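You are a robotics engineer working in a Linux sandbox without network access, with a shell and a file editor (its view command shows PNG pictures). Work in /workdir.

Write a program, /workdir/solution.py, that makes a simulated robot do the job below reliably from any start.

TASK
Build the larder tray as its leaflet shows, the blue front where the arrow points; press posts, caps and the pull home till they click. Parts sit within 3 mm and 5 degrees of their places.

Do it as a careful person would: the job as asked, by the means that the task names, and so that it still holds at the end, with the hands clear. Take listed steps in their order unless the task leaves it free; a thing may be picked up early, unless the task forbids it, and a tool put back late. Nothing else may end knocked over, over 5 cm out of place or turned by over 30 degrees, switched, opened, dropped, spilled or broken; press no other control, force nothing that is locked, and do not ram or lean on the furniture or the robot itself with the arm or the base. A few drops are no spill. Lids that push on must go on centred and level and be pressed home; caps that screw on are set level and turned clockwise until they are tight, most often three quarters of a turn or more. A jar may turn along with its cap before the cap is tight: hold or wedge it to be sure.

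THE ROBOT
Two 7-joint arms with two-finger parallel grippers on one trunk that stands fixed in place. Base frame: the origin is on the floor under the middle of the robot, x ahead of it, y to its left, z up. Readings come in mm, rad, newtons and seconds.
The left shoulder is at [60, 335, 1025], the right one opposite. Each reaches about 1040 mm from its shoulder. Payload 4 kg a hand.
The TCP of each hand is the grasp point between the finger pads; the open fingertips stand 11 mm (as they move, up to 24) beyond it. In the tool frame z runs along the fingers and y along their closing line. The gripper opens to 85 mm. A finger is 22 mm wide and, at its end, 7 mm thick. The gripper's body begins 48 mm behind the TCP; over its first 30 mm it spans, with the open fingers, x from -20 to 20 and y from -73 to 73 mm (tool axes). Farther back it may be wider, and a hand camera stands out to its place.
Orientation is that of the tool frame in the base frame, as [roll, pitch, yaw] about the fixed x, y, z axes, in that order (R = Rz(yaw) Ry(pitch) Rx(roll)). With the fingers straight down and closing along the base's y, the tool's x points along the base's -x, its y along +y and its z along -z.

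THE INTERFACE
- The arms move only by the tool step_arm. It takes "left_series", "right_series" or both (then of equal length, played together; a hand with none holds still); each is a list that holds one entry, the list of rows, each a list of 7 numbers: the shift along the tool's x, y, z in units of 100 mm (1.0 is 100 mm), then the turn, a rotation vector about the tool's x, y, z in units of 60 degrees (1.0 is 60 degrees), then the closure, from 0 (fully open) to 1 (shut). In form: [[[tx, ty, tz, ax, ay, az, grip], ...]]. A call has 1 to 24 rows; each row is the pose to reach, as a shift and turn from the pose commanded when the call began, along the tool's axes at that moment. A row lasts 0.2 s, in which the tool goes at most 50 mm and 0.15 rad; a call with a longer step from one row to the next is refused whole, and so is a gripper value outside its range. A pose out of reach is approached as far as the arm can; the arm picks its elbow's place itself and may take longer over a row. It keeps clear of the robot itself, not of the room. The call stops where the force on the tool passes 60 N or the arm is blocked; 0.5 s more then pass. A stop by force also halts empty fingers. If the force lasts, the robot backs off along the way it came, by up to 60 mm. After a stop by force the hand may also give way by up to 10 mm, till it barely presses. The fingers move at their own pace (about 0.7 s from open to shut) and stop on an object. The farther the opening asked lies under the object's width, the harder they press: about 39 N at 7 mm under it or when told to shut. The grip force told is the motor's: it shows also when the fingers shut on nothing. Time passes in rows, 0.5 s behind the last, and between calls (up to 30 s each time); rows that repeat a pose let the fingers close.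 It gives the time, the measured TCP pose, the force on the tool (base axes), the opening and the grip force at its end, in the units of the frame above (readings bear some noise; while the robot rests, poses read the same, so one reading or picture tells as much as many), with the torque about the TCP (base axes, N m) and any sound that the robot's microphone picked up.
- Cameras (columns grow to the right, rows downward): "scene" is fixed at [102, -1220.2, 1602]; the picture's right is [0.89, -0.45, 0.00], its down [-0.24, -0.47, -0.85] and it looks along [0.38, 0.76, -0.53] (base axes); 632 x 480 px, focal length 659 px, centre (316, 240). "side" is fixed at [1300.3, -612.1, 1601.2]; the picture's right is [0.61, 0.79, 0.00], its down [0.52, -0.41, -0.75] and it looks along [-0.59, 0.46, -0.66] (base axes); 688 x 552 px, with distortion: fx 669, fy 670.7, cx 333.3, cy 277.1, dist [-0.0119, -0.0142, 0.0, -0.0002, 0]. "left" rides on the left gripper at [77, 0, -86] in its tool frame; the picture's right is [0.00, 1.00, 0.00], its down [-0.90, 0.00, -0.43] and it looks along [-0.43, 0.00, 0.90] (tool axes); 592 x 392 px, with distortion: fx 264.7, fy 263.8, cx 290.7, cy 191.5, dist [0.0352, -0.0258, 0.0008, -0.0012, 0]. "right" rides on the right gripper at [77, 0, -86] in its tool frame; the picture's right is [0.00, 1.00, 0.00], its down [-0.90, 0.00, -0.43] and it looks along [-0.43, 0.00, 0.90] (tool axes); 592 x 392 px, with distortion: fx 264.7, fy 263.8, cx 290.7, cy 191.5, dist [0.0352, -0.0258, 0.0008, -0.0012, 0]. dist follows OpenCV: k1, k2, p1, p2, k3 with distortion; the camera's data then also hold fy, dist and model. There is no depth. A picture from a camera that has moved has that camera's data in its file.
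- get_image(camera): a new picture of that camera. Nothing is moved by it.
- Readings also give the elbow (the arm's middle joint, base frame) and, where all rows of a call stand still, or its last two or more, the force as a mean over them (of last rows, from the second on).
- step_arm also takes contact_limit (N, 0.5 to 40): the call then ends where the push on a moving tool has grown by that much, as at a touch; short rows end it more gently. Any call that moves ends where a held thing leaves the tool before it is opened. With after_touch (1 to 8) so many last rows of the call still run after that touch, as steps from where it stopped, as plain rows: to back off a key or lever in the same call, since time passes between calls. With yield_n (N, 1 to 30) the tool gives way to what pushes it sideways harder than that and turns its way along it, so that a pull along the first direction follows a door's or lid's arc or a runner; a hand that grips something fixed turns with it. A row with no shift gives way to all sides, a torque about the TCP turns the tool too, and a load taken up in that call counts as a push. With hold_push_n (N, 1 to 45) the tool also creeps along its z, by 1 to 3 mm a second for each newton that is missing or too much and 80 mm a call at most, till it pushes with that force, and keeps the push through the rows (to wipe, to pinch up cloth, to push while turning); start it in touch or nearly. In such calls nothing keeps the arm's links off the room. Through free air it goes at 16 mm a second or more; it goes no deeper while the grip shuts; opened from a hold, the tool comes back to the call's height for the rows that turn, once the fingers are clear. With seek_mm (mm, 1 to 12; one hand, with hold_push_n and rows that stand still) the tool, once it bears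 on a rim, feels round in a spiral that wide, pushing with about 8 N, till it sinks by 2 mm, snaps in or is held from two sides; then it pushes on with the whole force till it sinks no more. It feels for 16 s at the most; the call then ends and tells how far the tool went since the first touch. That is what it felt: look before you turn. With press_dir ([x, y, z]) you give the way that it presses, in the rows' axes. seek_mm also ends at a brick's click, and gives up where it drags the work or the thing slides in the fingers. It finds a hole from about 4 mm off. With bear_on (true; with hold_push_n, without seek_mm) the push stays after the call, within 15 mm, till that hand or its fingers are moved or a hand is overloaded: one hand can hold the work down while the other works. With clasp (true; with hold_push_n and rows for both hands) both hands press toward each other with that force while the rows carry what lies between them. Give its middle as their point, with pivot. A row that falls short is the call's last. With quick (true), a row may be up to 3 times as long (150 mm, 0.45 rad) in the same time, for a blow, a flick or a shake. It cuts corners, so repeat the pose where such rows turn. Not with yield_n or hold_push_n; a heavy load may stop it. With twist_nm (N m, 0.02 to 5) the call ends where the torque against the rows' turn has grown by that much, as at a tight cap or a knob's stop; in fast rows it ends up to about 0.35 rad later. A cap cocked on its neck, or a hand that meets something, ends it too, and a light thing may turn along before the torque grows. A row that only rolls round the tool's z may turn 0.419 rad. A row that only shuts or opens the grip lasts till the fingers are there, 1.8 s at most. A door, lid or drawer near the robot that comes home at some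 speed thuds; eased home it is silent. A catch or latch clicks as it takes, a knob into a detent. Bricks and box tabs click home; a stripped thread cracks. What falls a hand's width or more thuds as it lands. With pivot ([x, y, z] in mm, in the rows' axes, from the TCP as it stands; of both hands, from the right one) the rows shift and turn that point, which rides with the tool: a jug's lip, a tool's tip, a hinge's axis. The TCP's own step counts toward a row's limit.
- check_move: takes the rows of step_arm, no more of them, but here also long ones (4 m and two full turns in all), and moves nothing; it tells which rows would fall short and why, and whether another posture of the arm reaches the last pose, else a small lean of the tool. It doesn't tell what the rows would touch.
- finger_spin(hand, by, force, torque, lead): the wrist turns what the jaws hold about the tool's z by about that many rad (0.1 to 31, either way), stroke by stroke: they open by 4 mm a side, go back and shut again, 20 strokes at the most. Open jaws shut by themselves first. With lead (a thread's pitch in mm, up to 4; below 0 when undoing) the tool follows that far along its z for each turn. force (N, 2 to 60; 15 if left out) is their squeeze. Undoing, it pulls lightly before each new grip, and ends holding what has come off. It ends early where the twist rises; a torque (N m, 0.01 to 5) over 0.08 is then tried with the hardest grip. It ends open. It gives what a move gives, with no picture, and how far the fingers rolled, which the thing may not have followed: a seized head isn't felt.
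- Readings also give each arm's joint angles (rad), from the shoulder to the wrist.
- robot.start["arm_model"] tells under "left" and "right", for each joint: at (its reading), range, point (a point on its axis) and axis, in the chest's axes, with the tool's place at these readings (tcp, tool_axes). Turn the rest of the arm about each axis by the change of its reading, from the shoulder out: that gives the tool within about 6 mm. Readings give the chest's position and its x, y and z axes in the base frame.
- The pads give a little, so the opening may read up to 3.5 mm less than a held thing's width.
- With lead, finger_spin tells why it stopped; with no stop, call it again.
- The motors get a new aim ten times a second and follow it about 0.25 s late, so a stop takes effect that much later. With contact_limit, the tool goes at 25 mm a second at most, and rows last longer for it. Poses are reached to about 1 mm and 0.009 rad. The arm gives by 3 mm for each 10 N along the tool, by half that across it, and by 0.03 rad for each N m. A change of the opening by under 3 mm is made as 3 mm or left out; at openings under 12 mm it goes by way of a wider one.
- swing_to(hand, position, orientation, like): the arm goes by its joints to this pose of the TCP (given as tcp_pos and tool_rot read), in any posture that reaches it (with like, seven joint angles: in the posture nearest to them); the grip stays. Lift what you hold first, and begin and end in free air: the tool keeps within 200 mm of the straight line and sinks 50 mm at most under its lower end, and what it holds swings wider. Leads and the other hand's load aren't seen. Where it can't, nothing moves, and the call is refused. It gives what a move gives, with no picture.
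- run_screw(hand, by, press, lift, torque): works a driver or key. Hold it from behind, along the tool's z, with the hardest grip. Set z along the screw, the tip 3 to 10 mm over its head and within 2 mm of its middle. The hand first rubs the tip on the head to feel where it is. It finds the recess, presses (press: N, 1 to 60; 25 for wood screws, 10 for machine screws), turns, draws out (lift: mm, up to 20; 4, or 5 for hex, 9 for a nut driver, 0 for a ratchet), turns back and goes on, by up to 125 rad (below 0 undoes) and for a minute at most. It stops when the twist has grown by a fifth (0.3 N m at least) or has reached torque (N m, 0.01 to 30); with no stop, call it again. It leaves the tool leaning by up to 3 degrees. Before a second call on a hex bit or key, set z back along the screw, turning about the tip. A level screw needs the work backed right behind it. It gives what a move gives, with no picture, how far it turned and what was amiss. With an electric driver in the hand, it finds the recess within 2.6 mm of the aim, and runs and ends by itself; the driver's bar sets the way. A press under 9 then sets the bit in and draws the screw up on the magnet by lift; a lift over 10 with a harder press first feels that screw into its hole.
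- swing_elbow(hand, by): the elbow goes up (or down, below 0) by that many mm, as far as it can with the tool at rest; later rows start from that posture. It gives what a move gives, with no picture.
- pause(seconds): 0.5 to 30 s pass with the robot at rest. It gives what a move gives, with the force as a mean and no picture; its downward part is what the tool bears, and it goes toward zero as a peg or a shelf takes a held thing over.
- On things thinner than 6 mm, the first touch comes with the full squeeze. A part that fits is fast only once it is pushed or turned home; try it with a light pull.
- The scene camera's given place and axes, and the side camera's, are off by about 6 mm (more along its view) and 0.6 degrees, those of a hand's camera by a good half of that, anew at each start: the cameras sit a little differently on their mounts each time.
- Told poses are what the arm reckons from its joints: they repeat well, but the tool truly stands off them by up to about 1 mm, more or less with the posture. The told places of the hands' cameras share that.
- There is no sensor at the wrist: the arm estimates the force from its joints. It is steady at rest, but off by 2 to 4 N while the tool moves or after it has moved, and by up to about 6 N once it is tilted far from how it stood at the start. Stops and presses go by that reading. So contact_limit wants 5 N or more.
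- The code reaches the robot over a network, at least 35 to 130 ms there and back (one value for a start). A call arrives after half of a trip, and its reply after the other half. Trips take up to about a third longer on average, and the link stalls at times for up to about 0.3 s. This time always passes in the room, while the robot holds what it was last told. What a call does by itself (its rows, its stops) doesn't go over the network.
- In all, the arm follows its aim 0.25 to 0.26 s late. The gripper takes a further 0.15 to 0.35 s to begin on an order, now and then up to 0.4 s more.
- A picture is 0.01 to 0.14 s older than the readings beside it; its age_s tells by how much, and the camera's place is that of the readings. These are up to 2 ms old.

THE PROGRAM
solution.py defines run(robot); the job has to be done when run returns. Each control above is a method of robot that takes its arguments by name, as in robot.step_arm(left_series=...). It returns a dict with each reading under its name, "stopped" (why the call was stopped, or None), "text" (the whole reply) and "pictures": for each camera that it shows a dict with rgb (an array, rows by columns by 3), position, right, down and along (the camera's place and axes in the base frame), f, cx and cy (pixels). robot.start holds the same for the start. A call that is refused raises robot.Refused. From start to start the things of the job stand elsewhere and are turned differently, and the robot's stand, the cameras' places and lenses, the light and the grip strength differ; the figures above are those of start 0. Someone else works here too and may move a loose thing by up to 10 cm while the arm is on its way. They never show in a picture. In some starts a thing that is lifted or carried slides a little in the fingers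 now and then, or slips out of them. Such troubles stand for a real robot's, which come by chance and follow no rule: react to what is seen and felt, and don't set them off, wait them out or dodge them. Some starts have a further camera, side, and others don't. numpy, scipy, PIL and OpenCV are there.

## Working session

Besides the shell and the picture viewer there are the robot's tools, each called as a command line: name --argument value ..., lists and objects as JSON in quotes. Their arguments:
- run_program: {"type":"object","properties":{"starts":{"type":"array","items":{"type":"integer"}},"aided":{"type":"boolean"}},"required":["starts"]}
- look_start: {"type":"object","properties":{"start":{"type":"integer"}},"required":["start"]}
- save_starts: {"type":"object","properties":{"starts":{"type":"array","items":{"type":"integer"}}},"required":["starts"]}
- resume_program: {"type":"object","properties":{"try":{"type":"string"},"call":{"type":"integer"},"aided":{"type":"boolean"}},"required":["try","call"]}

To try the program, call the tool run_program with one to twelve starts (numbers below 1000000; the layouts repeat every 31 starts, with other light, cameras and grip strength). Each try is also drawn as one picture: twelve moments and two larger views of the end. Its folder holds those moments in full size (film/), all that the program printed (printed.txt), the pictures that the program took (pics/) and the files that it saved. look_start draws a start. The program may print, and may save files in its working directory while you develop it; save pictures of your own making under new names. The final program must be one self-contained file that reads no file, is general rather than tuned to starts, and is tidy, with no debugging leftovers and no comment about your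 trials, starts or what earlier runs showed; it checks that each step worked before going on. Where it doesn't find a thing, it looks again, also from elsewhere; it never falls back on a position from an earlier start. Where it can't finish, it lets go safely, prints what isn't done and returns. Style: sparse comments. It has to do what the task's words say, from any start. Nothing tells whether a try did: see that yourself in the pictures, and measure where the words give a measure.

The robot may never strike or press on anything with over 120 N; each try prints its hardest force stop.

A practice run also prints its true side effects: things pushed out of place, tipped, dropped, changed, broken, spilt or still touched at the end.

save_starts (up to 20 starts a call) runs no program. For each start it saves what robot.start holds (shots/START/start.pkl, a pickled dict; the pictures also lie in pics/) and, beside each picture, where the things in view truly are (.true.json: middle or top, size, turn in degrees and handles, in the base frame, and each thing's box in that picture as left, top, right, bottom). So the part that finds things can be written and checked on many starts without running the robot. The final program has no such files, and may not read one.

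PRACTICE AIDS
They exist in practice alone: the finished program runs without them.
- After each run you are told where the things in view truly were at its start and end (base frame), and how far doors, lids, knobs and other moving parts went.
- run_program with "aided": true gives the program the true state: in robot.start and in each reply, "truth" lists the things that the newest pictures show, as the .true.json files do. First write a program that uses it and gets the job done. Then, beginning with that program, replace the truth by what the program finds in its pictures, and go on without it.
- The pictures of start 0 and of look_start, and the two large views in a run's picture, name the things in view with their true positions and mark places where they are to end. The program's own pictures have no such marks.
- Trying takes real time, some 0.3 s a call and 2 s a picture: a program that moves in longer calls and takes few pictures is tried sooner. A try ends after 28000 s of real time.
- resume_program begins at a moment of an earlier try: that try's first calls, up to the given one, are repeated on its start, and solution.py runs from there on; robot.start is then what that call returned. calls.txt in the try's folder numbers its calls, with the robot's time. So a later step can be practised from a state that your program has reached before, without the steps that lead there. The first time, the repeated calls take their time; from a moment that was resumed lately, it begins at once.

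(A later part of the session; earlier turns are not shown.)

View /workdir/runs/033_start1/film.png

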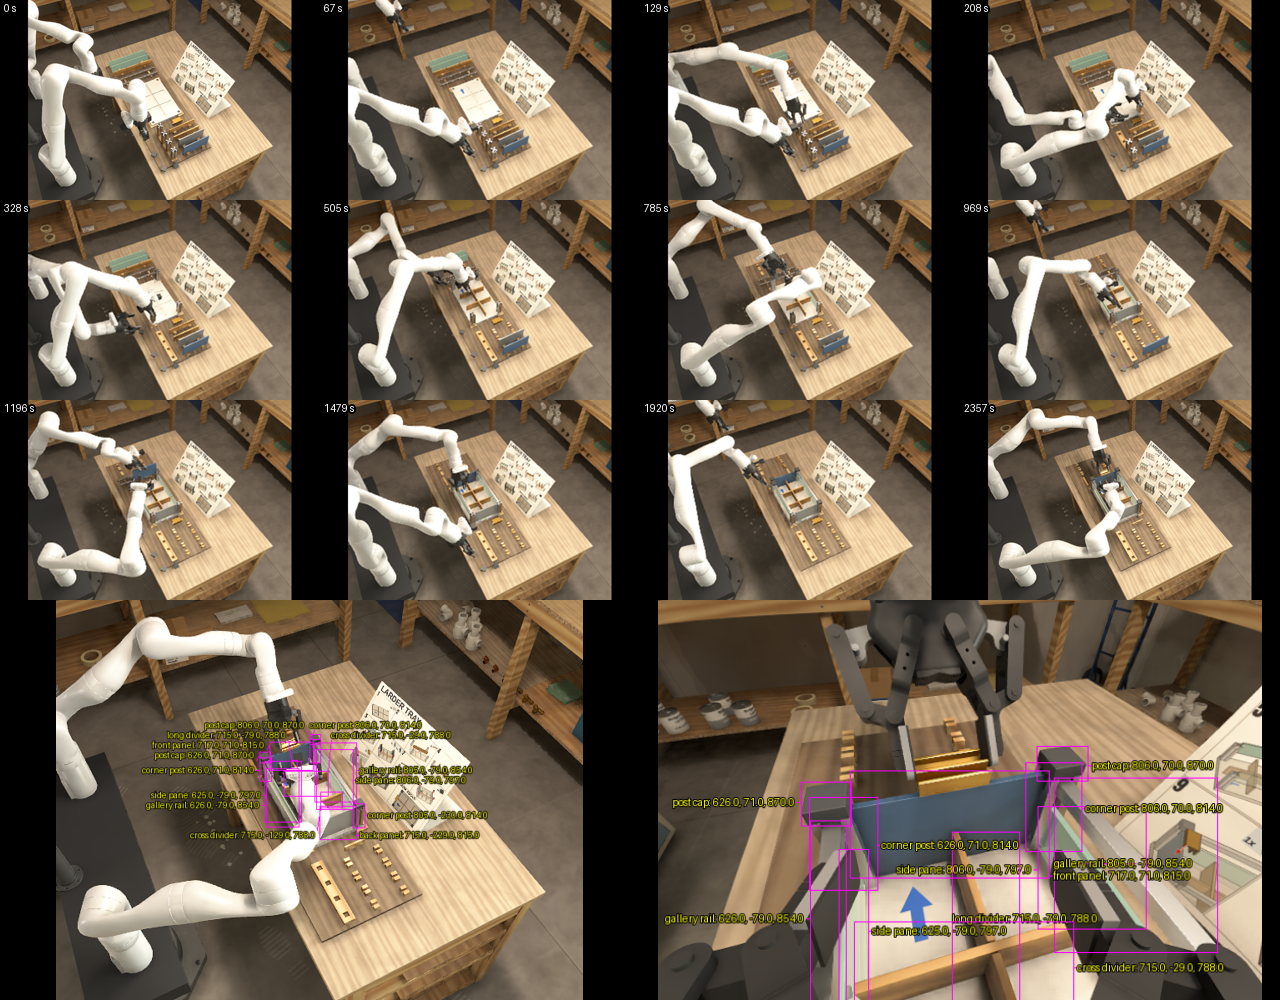

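```bash
cd /workdir/runs/033_start1; ls v12* v13* | tr '\n' ' '; grep -n "pull" log.txt | cut -c1-240; sed -n 1,140p /workdir/w/src/a_geo.py | head -5
```

```text
v1200_pull.jpg v1229_settle.jpg v1233_pull.jpg v1246_pull.jpg v1262_pull.jpg v1265_pull.jpg v1268_pull.jpg v1275_pull.jpg v1305_settle.jpg v1311_pull.jpg v1323_pull.jpg v1326_pull.jpg v1331_pull.jpg v1336_pull.jpg v1339_pull.jpg v1344_pull.jpg v1347_pull.jpg v1350_pull.jpg v1354_pull.jpg v1357_pull.jpg v1362_pull.jpg v1365_pull.jpg v1370_pull.jpg v1373_pull.jpg v1378_pull.jpg v1381_pull.jpg v1386_pull.jpg v1389_pull.jpg 148:== pull call 1194 t=2030.4 real=1210 robot=939
149:  plan pull: right cost 14/7 w 56/65 roll 0 dir [-0.    0.5  -0.87] patch [12.  0.  1.] strain [-59.  80.  75.] drag None (0s)
150:  fit[1200] t=2043 pull q=0.75/0.89 moved[ 0.12  0.39 -1.66 -0.    0.   -0.03]  
153:pull dropped on purpose at 11/28 place < bring < mount < mount < persist < build < build
157:  settle[1229] pull True shares [0.52 0.56 0.56 0.59] odds 0.78 at [-153.  -20.    0.] up [ 0.97 -0.01  0.26] gap -0.0 moved 2 
158:== pull call 1229 t=2084.6 real=1275 robot=982
159:  plan pull: none
160:  rescue pull: right cost 52/32 w 12/19 roll -0 dir [ 0.12  0.23 -0.97] patch [-4. -1.  0.] strain [-28.  30. 126.] drag [-0.  0.  0.] (23s)
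161:  fit[1233] t=2121 pull q=0.59/0.73 moved[-0.4  -0.07  1.31 -0.34  0.24 -0.04]  
163:  fit[1246] t=2137 pull q=0.49/0.39 moved[-0.59 -1.58  1.11 -2.85 -4.31 -1.06]  
165:  fit[1262] t=2163 pull q=0.69/0.85 moved[  8.95  -0.68   8.15   2.62 -19.42   0.22] seat[  8.74  -1.34  32.5    2.5  -19.28   0.03] 
166:  fit[1265] t=2166 pull q=0.70/0.77 moved[ 0.49 -0.78  3.29  1.32 -5.09 -0.01] seat[ 0.36 -0.65 26.71  1.27 -4.85  0.17] 
167:  fit[1268] t=2168 pull q=0.66/0.65 moved[-0.3   0.55  1.42 -0.02 -3.22  0.12] seat[ 0.24  0.55 26.09  0.26 -3.29  0.15] 
168:  fit[1275] t=2176 pull q=0.51/0.88 moved[ 0.2   0.07  1.36  0.12 -3.89  0.11] seat[ 1.21  0.26 26.07  0.92 -2.96 -0.41] 
174:pull cannot change hands meet < hand_over < hand_over < bring < put_back < recover < recover
178:  settle[1305] pull True shares [0.56 0.69 0.7  0.65] odds 0.82 at [-42. 488. -22.] up [-0.2   0.01  0.98] gap -0.0 moved 1 
179:== pull call 1305 t=2227.1 real=1476 robot=1130
180:  plan pull: left cost 39/18 w 56/65 roll 0 dir [ 0.04 -0.83 -0.55] patch [ 4. -0.  3.] strain [-42.  95.  78.] drag None (1s)
181:  fit[1311] t=2248 pull q=0.49/0.62 moved[-0.65  0.76 -1.42 -0.01  0.01  0.31]  
182:  fit[1323] t=2265 pull q=0.74/0.93 moved[ 0.93 -0.37 -0.01 -0.67  6.04 -0.63] seat[-0.09 -2.66 24.75 -0.8   6.14 -0.97] 
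183:  fit[1326] t=2267 pull q=0.69/0.95 moved[-0.82  0.02  0.15 -0.02  0.48  0.08] seat[-0.83 -0.13 24.24 -0.09  0.26  0.01] 
184:  fit[1331] t=2273 pull q=0.61/0.95 moved[-0.07 -0.42 -0.45 -0.16 -0.2  -0.15] seat[-0.11 -0.79 13.11 -0.2   0.23 -0.18] 
185:  fit[1336] t=2278 pull q=0.67/0.94 moved[ 0.01  0.44 -0.02 -0.07  0.24  0.01] seat[-0.24 -0.55 13.11 -0.23  0.59 -0.04] 
186:  fit[1339] t=2285 pull q=0.69/0.94 moved[ 0.02  0.2   0.45 -0.05 -0.17  0.19] seat[-2.34 -0.39 12.14 -0.37  0.3   0.1 ] 
187:  fit[1344] t=2290 pull q=0.56/0.94 moved[ 0.17 -0.22 -0.11  0.14  0.24  0.01] seat[-1.58  0.4  12.28 -0.19  0.94 -0.27] 
188:  fit[1347] t=2297 pull q=0.49/0.94 moved[-0.07  0.17 -0.06 -0.01 -0.    0.15] seat[-3.28 -0.19 11.6  -0.19  0.83  0.03] 
189:  fit[1350] t=2299 pull q=0.56/0.93 moved[ 0.21  0.07 -0.1   0.08 -0.18 -0.03] seat[-1.74  0.81 12.34  0.07  0.25  0.12] 
190:  fit[1354] t=2303 pull q=0.71/0.93 moved[-0.2  -0.16  0.04  0.12 -0.09 -0.07] seat[-1.26  0.38 12.34  0.09  0.55 -0.29] 
191:  fit[1357] t=2310 pull q=0.57/0.94 moved[ 0.08  0.15  0.07 -0.05  0.31  0.06] seat[-1.72 -1.35 12.29 -0.09  0.74  0.06] 
192:  fit[1362] t=2315 pull q=0.65/0.95 moved[ 0.1  -0.42  0.1  -0.2   0.32 -0.02] seat[-0.47 -0.86 12.58 -0.2   1.   -0.04] 
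193:  fit[1365] t=2322 pull q=0.70/0.96 moved[ 0.03  0.16 -0.21  0.06 -0.18 -0.02] seat[-1.44 -1.86 12.28 -0.22  0.2   0.01] 
194:  fit[1370] t=2327 pull q=0.70/0.95 moved[-0.5  -0.17  0.13 -0.17  0.39 -0.26] seat[ 0.16 -0.65 12.91 -0.43  0.59 -0.22] 
195:  fit[1373] t=2333 pull q=0.64/0.94 moved[ 0.07  0.08 -0.06 -0.02  0.12  0.01] seat[-0.31 -0.77 12.74 -0.5   0.65  0.12] 
196:  fit[1378] t=2338 pull q=0.64/0.94 moved[-0.09 -0.03 -0.13 -0.02  0.02  0.1 ] seat[-0.16 -0.6  12.68 -0.47  0.44 -0.14] 
197:  fit[1381] t=2345 pull q=0.72/0.95 moved[0.15 0.06 0.1  0.04 0.23 0.03] seat[ 0.14 -0.53 12.75 -0.42  0.49  0.  ] 
198:  fit[1386] t=2350 pull q=0.75/0.95 moved[-0.11 -0.08  0.13  0.03 -0.14  0.01] seat[ 0.23 -0.62 12.87 -0.3   0.3  -0.18] 
199:  fit[1389] t=2356 pull q=0.71/0.95 moved[-0.07  0.01  0.52 -0.09  1.27  0.16] seat[ 0.14 -0.81 12.68 -0.52  1.51 -0.05] 
201:pull does not go in place < place < bring < mount < mount < persist < build
"""Builds the larder tray with two arms, guided by the hand cameras.

Lengths are mm, poses are 4x4 matrices. The kit's frame lies in the middle of the base plate's top,
with y along the arrow. A box is the affine image of the cube [-1, 1]^3.
"""
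```

```bash
cd /workdir/w; cat src/a_geo.py
```

```text
"""Builds the larder tray with two arms, guided by the hand cameras.

Lengths are mm, poses are 4x4 matrices. The kit's frame lies in the middle of the base plate's top,
with y along the arrow. A box is the affine image of the cube [-1, 1]^3.
"""
import copy
import functools
import itertools
import math
import re
from dataclasses import dataclass, replace

import cv2
import numpy as np
from scipy.spatial.transform import Rotation

inv, norm = np.linalg.inv, np.linalg.norm
DEG = math.pi / 180
X, Y, Z = 0, 1, 2
SIGNS = (1, -1)
CUBE = np.array(list(itertools.product(SIGNS, repeat=3)), float)
CUBE_EDGES = np.array([(a, b) for a, b in itertools.combinations(CUBE, 2) if abs(a - b).sum() == 2])


class Setback(Exception):
    """A step did not go as planned."""


# ---------------------------------------------------------------- geometry

def at(x=0.0, y=0.0, z=0.0):
    pose = np.eye(4)
    pose[:3, 3] = x, y, z
    return pose


def turn(axis, degrees):
    pose, i, j = np.eye(4), (axis + 1) % 3, (axis + 2) % 3
    pose[i, i] = pose[j, j] = math.cos(degrees * DEG)
    pose[j, i] = math.sin(degrees * DEG)
    pose[i, j] = -pose[j, i]
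    return pose


def rigid(twist):
    twist = np.array(twist, float)
    pose = np.tile(np.eye(4), twist.shape[:-1] + (1, 1))
    pose[..., :3, :3] = Rotation.from_rotvec(twist[..., 3:]).as_matrix()
    pose[..., :3, 3] = twist[..., :3]
    return pose


def between(a, b):
    """Shift and rotation vector from pose a to pose b, in a's axes."""
    step = inv(a) @ b
    return np.r_[step[:3, 3], Rotation.from_matrix(step[:3, :3]).as_rotvec()]


def apart(a, b):
    step = between(a, b)
    return norm(step[:3]), norm(step[3:]) / DEG


def steps(a, b, mm, degrees):
    distance, angle = apart(a, b)
    count = max(1, math.ceil(distance / mm), math.ceil(angle / degrees))
    return list(a @ rigid(np.outer(np.arange(1, count + 1) / count, between(a, b))))


def about(frame, motion):
    return frame @ motion @ inv(frame)


def apply(pose, points):
    return np.asarray(points, float) @ pose[:3, :3].T + pose[:3, 3]


def unit(vector):
    return np.divide(vector, norm(vector))


def heading(pose):
    return math.atan2(pose[1, 0], pose[0, 0]) / DEG


def lean(pitch, yaw=0.0):
    """Tool pointing down and, by pitch, towards the bearing yaw, with its camera on top."""
    return turn(Z, yaw) @ turn(Y, -pitch) @ turn(X, 180)


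def spread(*values):
    """Three distances and three angles in degrees, as the spread of a twist."""
    return np.array(values, float) * [1, 1, 1, DEG, DEG, DEG]


def boxes(*limits):
    """Boxes from (x0, x1, y0, y1, z0, z1)."""
    spans = np.array(limits, float).reshape(-1, 3, 2)
    return np.array([at(*s.mean(1)) @ np.diag([*abs(s[:, 1] - s[:, 0]) / 2, 1]) for s in spans])


def beam(a, b, half_width, half_depth):
    """Box from a to b; its width lies as nearly along x as it can."""
    a, b = np.array(a, float), np.array(b, float)
    depth = np.cross(b - a, [1, 0, 1e-6])
    width = np.cross(depth, b - a)
    box = at(*(a + b) / 2)
    box[:3, :3] = np.c_[width / norm(width) * half_width, depth / norm(depth) * half_depth, (b - a) / 2]
    return box[None]


def gap(these, those, far=40.0):
    """Least clearance between two sets of boxes, by separating axes; negative where they overlap."""
    offset = those[None, :, :3, 3] - these[:, None, :3, 3]
    extent = abs(these[:, None, :3, :3]).sum(3) + abs(those[None, :, :3, :3]).sum(3)
    i, j = np.nonzero((abs(offset) - extent).max(2) < far)
    if not len(i):
        return far
    a, b = these[i, :3, :3].transpose(0, 2, 1), those[j, :3, :3].transpose(0, 2, 1)
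    axes = np.concatenate([a, b, np.cross(a[:, :, None], b[:, None]).reshape(-1, 9, 3)], 1)
    axes /= np.maximum(norm(axes, axis=2, keepdims=True), 1e-9)
    widths = abs(axes @ np.concatenate([a, b], 1).transpose(0, 2, 1)).sum(2)
    gaps = np.where(widths > 1e-3, abs(axes @ offset[i, j, :, None])[..., 0] - widths, -np.inf)
    return min(far, gaps.max(1).min())


def entry(eye, points, solids, margin):
    """Share of the way from the eye to each point at which it first meets a box, grown by the margin."""
    result = np.full(np.shape(points)[:-1], np.inf)
    for box, back in zip(solids, inv(solids)):
        size = 1 + margin / norm(box[:3, :3], axis=0)
        start = apply(back, eye)
        ray = apply(back, points) - start
        ray[abs(ray) < 1e-9] = 1e-9
        t0, t1 = (-size - start) / ray, (size - start) / ray
        enter, leave = np.minimum(t0, t1).max(-1), np.maximum(t0, t1).min(-1)
        result = np.where((enter < leave) & (leave > 0), np.minimum(result, enter), result)
    return result


def hidden(eye, points, solids, margin):
    return entry(eye, points, solids, margin) < 1


def within(points, solids):
    return np.any([abs(apply(back, points)).max(-1) < 1 for back in inv(solids)], 0)


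def along(segments, spacing):
    """Points on line segments, and their directions."""
    points, directions = [], []
    for a, b in np.array(segments, float):
        length = norm(b - a)
        count = int(max(0, length - 3) / min(spacing, max(2, length / 12))) + 1
        share = 0.5 + (np.arange(count) - (count - 1) / 2) * max(0, length - 3) / max(1, count - 1) / length
        points += list(a + np.outer(share, b - a))
        directions += [(b - a) / length] * count
    return np.array(points), np.array(directions)


def outer_edges(solids, spacing):
    """Points on the convex edges of a union of boxes, and their directions."""
    points, directions = along([edge for box in solids for edge in apply(box, CUBE_EDGES)], spacing)
    convex = within(points[:, None] + 0.05 * CUBE, solids).sum(1) == 2
    return points[convex], directions[convex]


# ---------------------------------------------------------------- the kit

BOARD_TOP, TABLE_TOP = -16, -28
TABLE = np.array([(-222, -594), (210, 594)])    # its free part

# Colours as warmth and greenness, which TINTS takes from the logarithms of red, green and blue; then brightness.
TINTS = np.array([(0.62, 0.16, -0.78), (-0.78, 1.4, -0.62), (1 / 3, 1 / 3, 1 / 3)])
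WOOD, GREY, ORANGE, GREEN, BLUE, BRASS = (0.16, 0), (0, 0), (0.41, 0.05), (-0.11, 0.17), (-0.24, 0.02), (0.54, 0.22)


@dataclass(eq=False)
class Kind:
    solids: np.ndarray
    edges: tuple = None
    top: float = 0        # height of the edge or face that is gripped
    thick: float = 6      # between the jaws
    depths: tuple = ()    # how far the fingers may reach below the top
    offsets: tuple = (0,)
    pitches: range = range(10, 65, 5)
    rolls: tuple = (0,)   # of the hand against the part that its holder allows
    turns: tuple = (0, 180)    # about its height, and
    tumbles: tuple = (0,)      # about its length, after which it looks the same
    gates: tuple = ()     # heights over its seat at which it enters something
    holder: tuple = ()    # the same for its holder
    play: float = 0       # across its last gate, if it may go in leaning
    button: tuple = ()    # where it is pressed home
    bright: bool = False  # its edges run with the brighter side on their right

    def __post_init__(self):
        self.edges = self.edges or outer_edges(self.solids, 5)
        corners = np.concatenate([apply(box, CUBE) for box in self.solids])
        self.low, self.high = corners.min(0), corners.max(0)
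        self.corners = np.where(CUBE > 0, self.high, self.low)
        self.middle, self.half = (self.high + self.low) / 2, (self.high - self.low) / 2

    def turned(self, axis, degrees):
        return about(at(*self.middle), turn(axis, degrees))


def base_outline():
    def square(x, y, half):
        return [(x - half, y - half), (x - half, y + half), (x + half, y + half), (x + half, y - half)]
    g, arm, end = 3.45, 86.5, 146.5
    grooves = [(-g, -end), (-g, -50 - g), (-arm, -50 - g), (-arm, -50 + g), (-g, -50 + g),
               (-g, 50 - g), (-arm, 50 - g), (-arm, 50 + g), (-g, 50 + g), (-g, end)]
    loops = [[(105, -165), (105, 165), (-105, 165), (-105, -165)],
             grooves + [(-x, -y) for x, y in grooves],
             [(-50.3, 81), (-50.3, 107.8), (-59.1, 107.8), (-45, 128.8), (-30.9, 107.8), (-39.7, 107.8), (-39.7, 81)]]
    loops += [square(90 * i, 150 * j, 7.15) for i in SIGNS for j in SIGNS]
    return along([[(*loop[k - 1], 0), (*loop[k], 0)] for loop in loops for k in range(len(loop))], 4)


def plate(length, height, slots=(), solid=(0, 0), **more):
    """A 6 mm plate; at its slots only the heights within solid remain."""
    cuts = [-length / 2] + [x + side for x in slots for side in (-3.7, 3.7)] + [length / 2]
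    pieces = [(a, b, -3, 3, *(solid if k % 2 else (0, height))) for k, (a, b) in enumerate(zip(cuts, cuts[1:]))]
    return Kind(boxes(*pieces), top=height, depths=(26, 20, 15, 12), offsets=(0, -12, 12, -22, 22, -30, 30),
                rolls=(0, -1.5, 1.5), holder=(14,), **more)


BASE = Kind(boxes((-105, 105, -165, 165, BOARD_TOP, 0)), base_outline(), bright=True)
POST = Kind(boxes((-6.7, 6.7, -6.7, 6.7, -10, 0), (-7, 7, -7, 7, 0, 96), (-4, 4, -4, 4, 96, 103),
                  *[(inner * i, 13 * i, inner * j, 13 * j, *heights) for i in SIGNS for j in SIGNS
                    for inner, heights in ((3.9, (0, 80)), (7, (80, 96)))]),
            top=96, thick=26, depths=(37,), turns=(0, 90, 180, 270), gates=(10,), holder=(10,), button=(0, 0, 103))
LONG = plate(292, 50, (-50, 50), (0, 25), gates=(5,))
CROSS = plate(172, 50, (0,), (25, 50), gates=(50, 25, 5))
PANE = plate(284, 58, tumbles=(0, 180), gates=(96, 80), play=2.2)
PANEL = plate(164, 94, tumbles=(0, 180), gates=(96, 80))
RAIL = Kind(boxes((-142, 142, -6, 6, 0, 12)), top=12, thick=12, depths=(19, 16, 10), offsets=(0, -12, 12, -22, 22),
            rolls=(0, -8, 8), tumbles=(0, 90, 180, 270), gates=(16,), play=1.6)
CAP = Kind(boxes((-13.1, 13.1, -13.1, 13.1, 0, 12)), top=12, thick=27, depths=(10, 7), offsets=(0, -4, 4),
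           pitches=range(-60, 61, 10), rolls=(0, -8, 8), turns=(0, 90, 180, 270), gates=(7,), button=(0, 0, 12))
CAP_FLIP = CAP.turned(X, 180)
PULL = Kind(boxes((-14.8, 14.8, -28, 28, 0, 2.5), (-14.8, -12.4, -28, 28, -10, 0), (-5.6, -3.2, -28, 28, -10, 0),
                  (12.4, 14.8, -28, 28, -7, 0)),
            top=2.5, thick=56, depths=(16, 13, 10), offsets=(0, -4, 4, -8, 8, -12, 12), turns=(0,),
            gates=(10,), holder=(10,), button=(-8, 0, 2.5))

# name, kind, colour, place in its holder, place in the tray; in the leaflet's order
LEAFLET = [
    *[(f'post {k + 1}', POST, GREY, at(-90, -241 - 56 * k, -3), at(x, y))
      for k, (x, y) in enumerate([(90, 150), (90, -150), (-90, 150), (-90, -150)])],
    ('long divider', LONG, ORANGE, at(-20, 318, -12), at(0, 0, -5) @ turn(Z, 90)),
    ('cross divider 1', CROSS, ORANGE, at(48, -262, -12), at(0, -50, -5)),
    ('cross divider 2', CROSS, ORANGE, at(48, -314, -12), at(0, 50, -5)),
    ('side pane 1', PANE, GREEN, at(-20, 370, -12), at(90) @ turn(Z, 90)),
    ('side pane 2', PANE, GREEN, at(-20, 420, -12), at(-90) @ turn(Z, 90)),
    ('back panel', PANEL, GREY, at(48, -366, -12), at(0, -150)),
    ('front panel', PANEL, BLUE, at(48, -418, -12), at(0, 150)),
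    ('rail 1', RAIL, GREY, at(-20, 265, -4), at(90, 0, 80) @ turn(Z, 90)),
    ('rail 2', RAIL, GREY, at(-20, 217, -4), at(-90, 0, 80) @ turn(Z, 90)),
    *[(f'cap {k + 1}', CAP, GREY, None, at(x, y, 96))
      for k, (x, y) in enumerate([(90, 150), (90, -150), (-90, 150), (-90, -150)])],
    ('pull', PULL, BRASS, at(44, -206, 8) @ turn(Z, 90), at(0, 159, 94) @ turn(Z, 90)),
]

BOARD = (-183, 143, -447, 447, TABLE_TOP, BOARD_TOP)
FIXTURES = Kind(boxes(
    (-232, 500, -900, 900, -70, TABLE_TOP), BOARD,
    (215, 480, -330, 330, TABLE_TOP, 250),    # the leaflet on its stand
    (-108, -72, -431, -219, BOARD_TOP, -3), (9, 79, -218, -212, BOARD_TOP, 8),
    *[(x - 6, x + 6, 201, 282, BOARD_TOP, -4) for x in (-105, 65)],
    *[(home[0, 3] + 0.6 * i * kind.high[X] - 9, home[0, 3] + 0.6 * i * kind.high[X] + 9,
       home[1, 3] + 3.5 * j, home[1, 3] + 13.5 * j, BOARD_TOP, 2)
      for _, kind, _, home, _ in LEAFLET if kind.thick == 6 for i in SIGNS for j in SIGNS],
    *[(x * i, 117 * i, y * j, 178 * j, BOARD_TOP, -5) for i in SIGNS for j in SIGNS for x, y in ((74, 168), (107, 138))],
), edges=((), ()))


@dataclass(eq=False)
class Thing:
    name: str
    kind: Kind
    colour: tuple = GREY
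    home: np.ndarray = None    # in its holder, and
    seat: np.ndarray = None    # in the tray, both in the kit's frame
    pose: np.ndarray = None
    done: bool = False

    @property
    def solids(self):
        return self.pose @ self.kind.solids

    @property
    def centre(self):
        return apply(self.pose, self.kind.middle)
```

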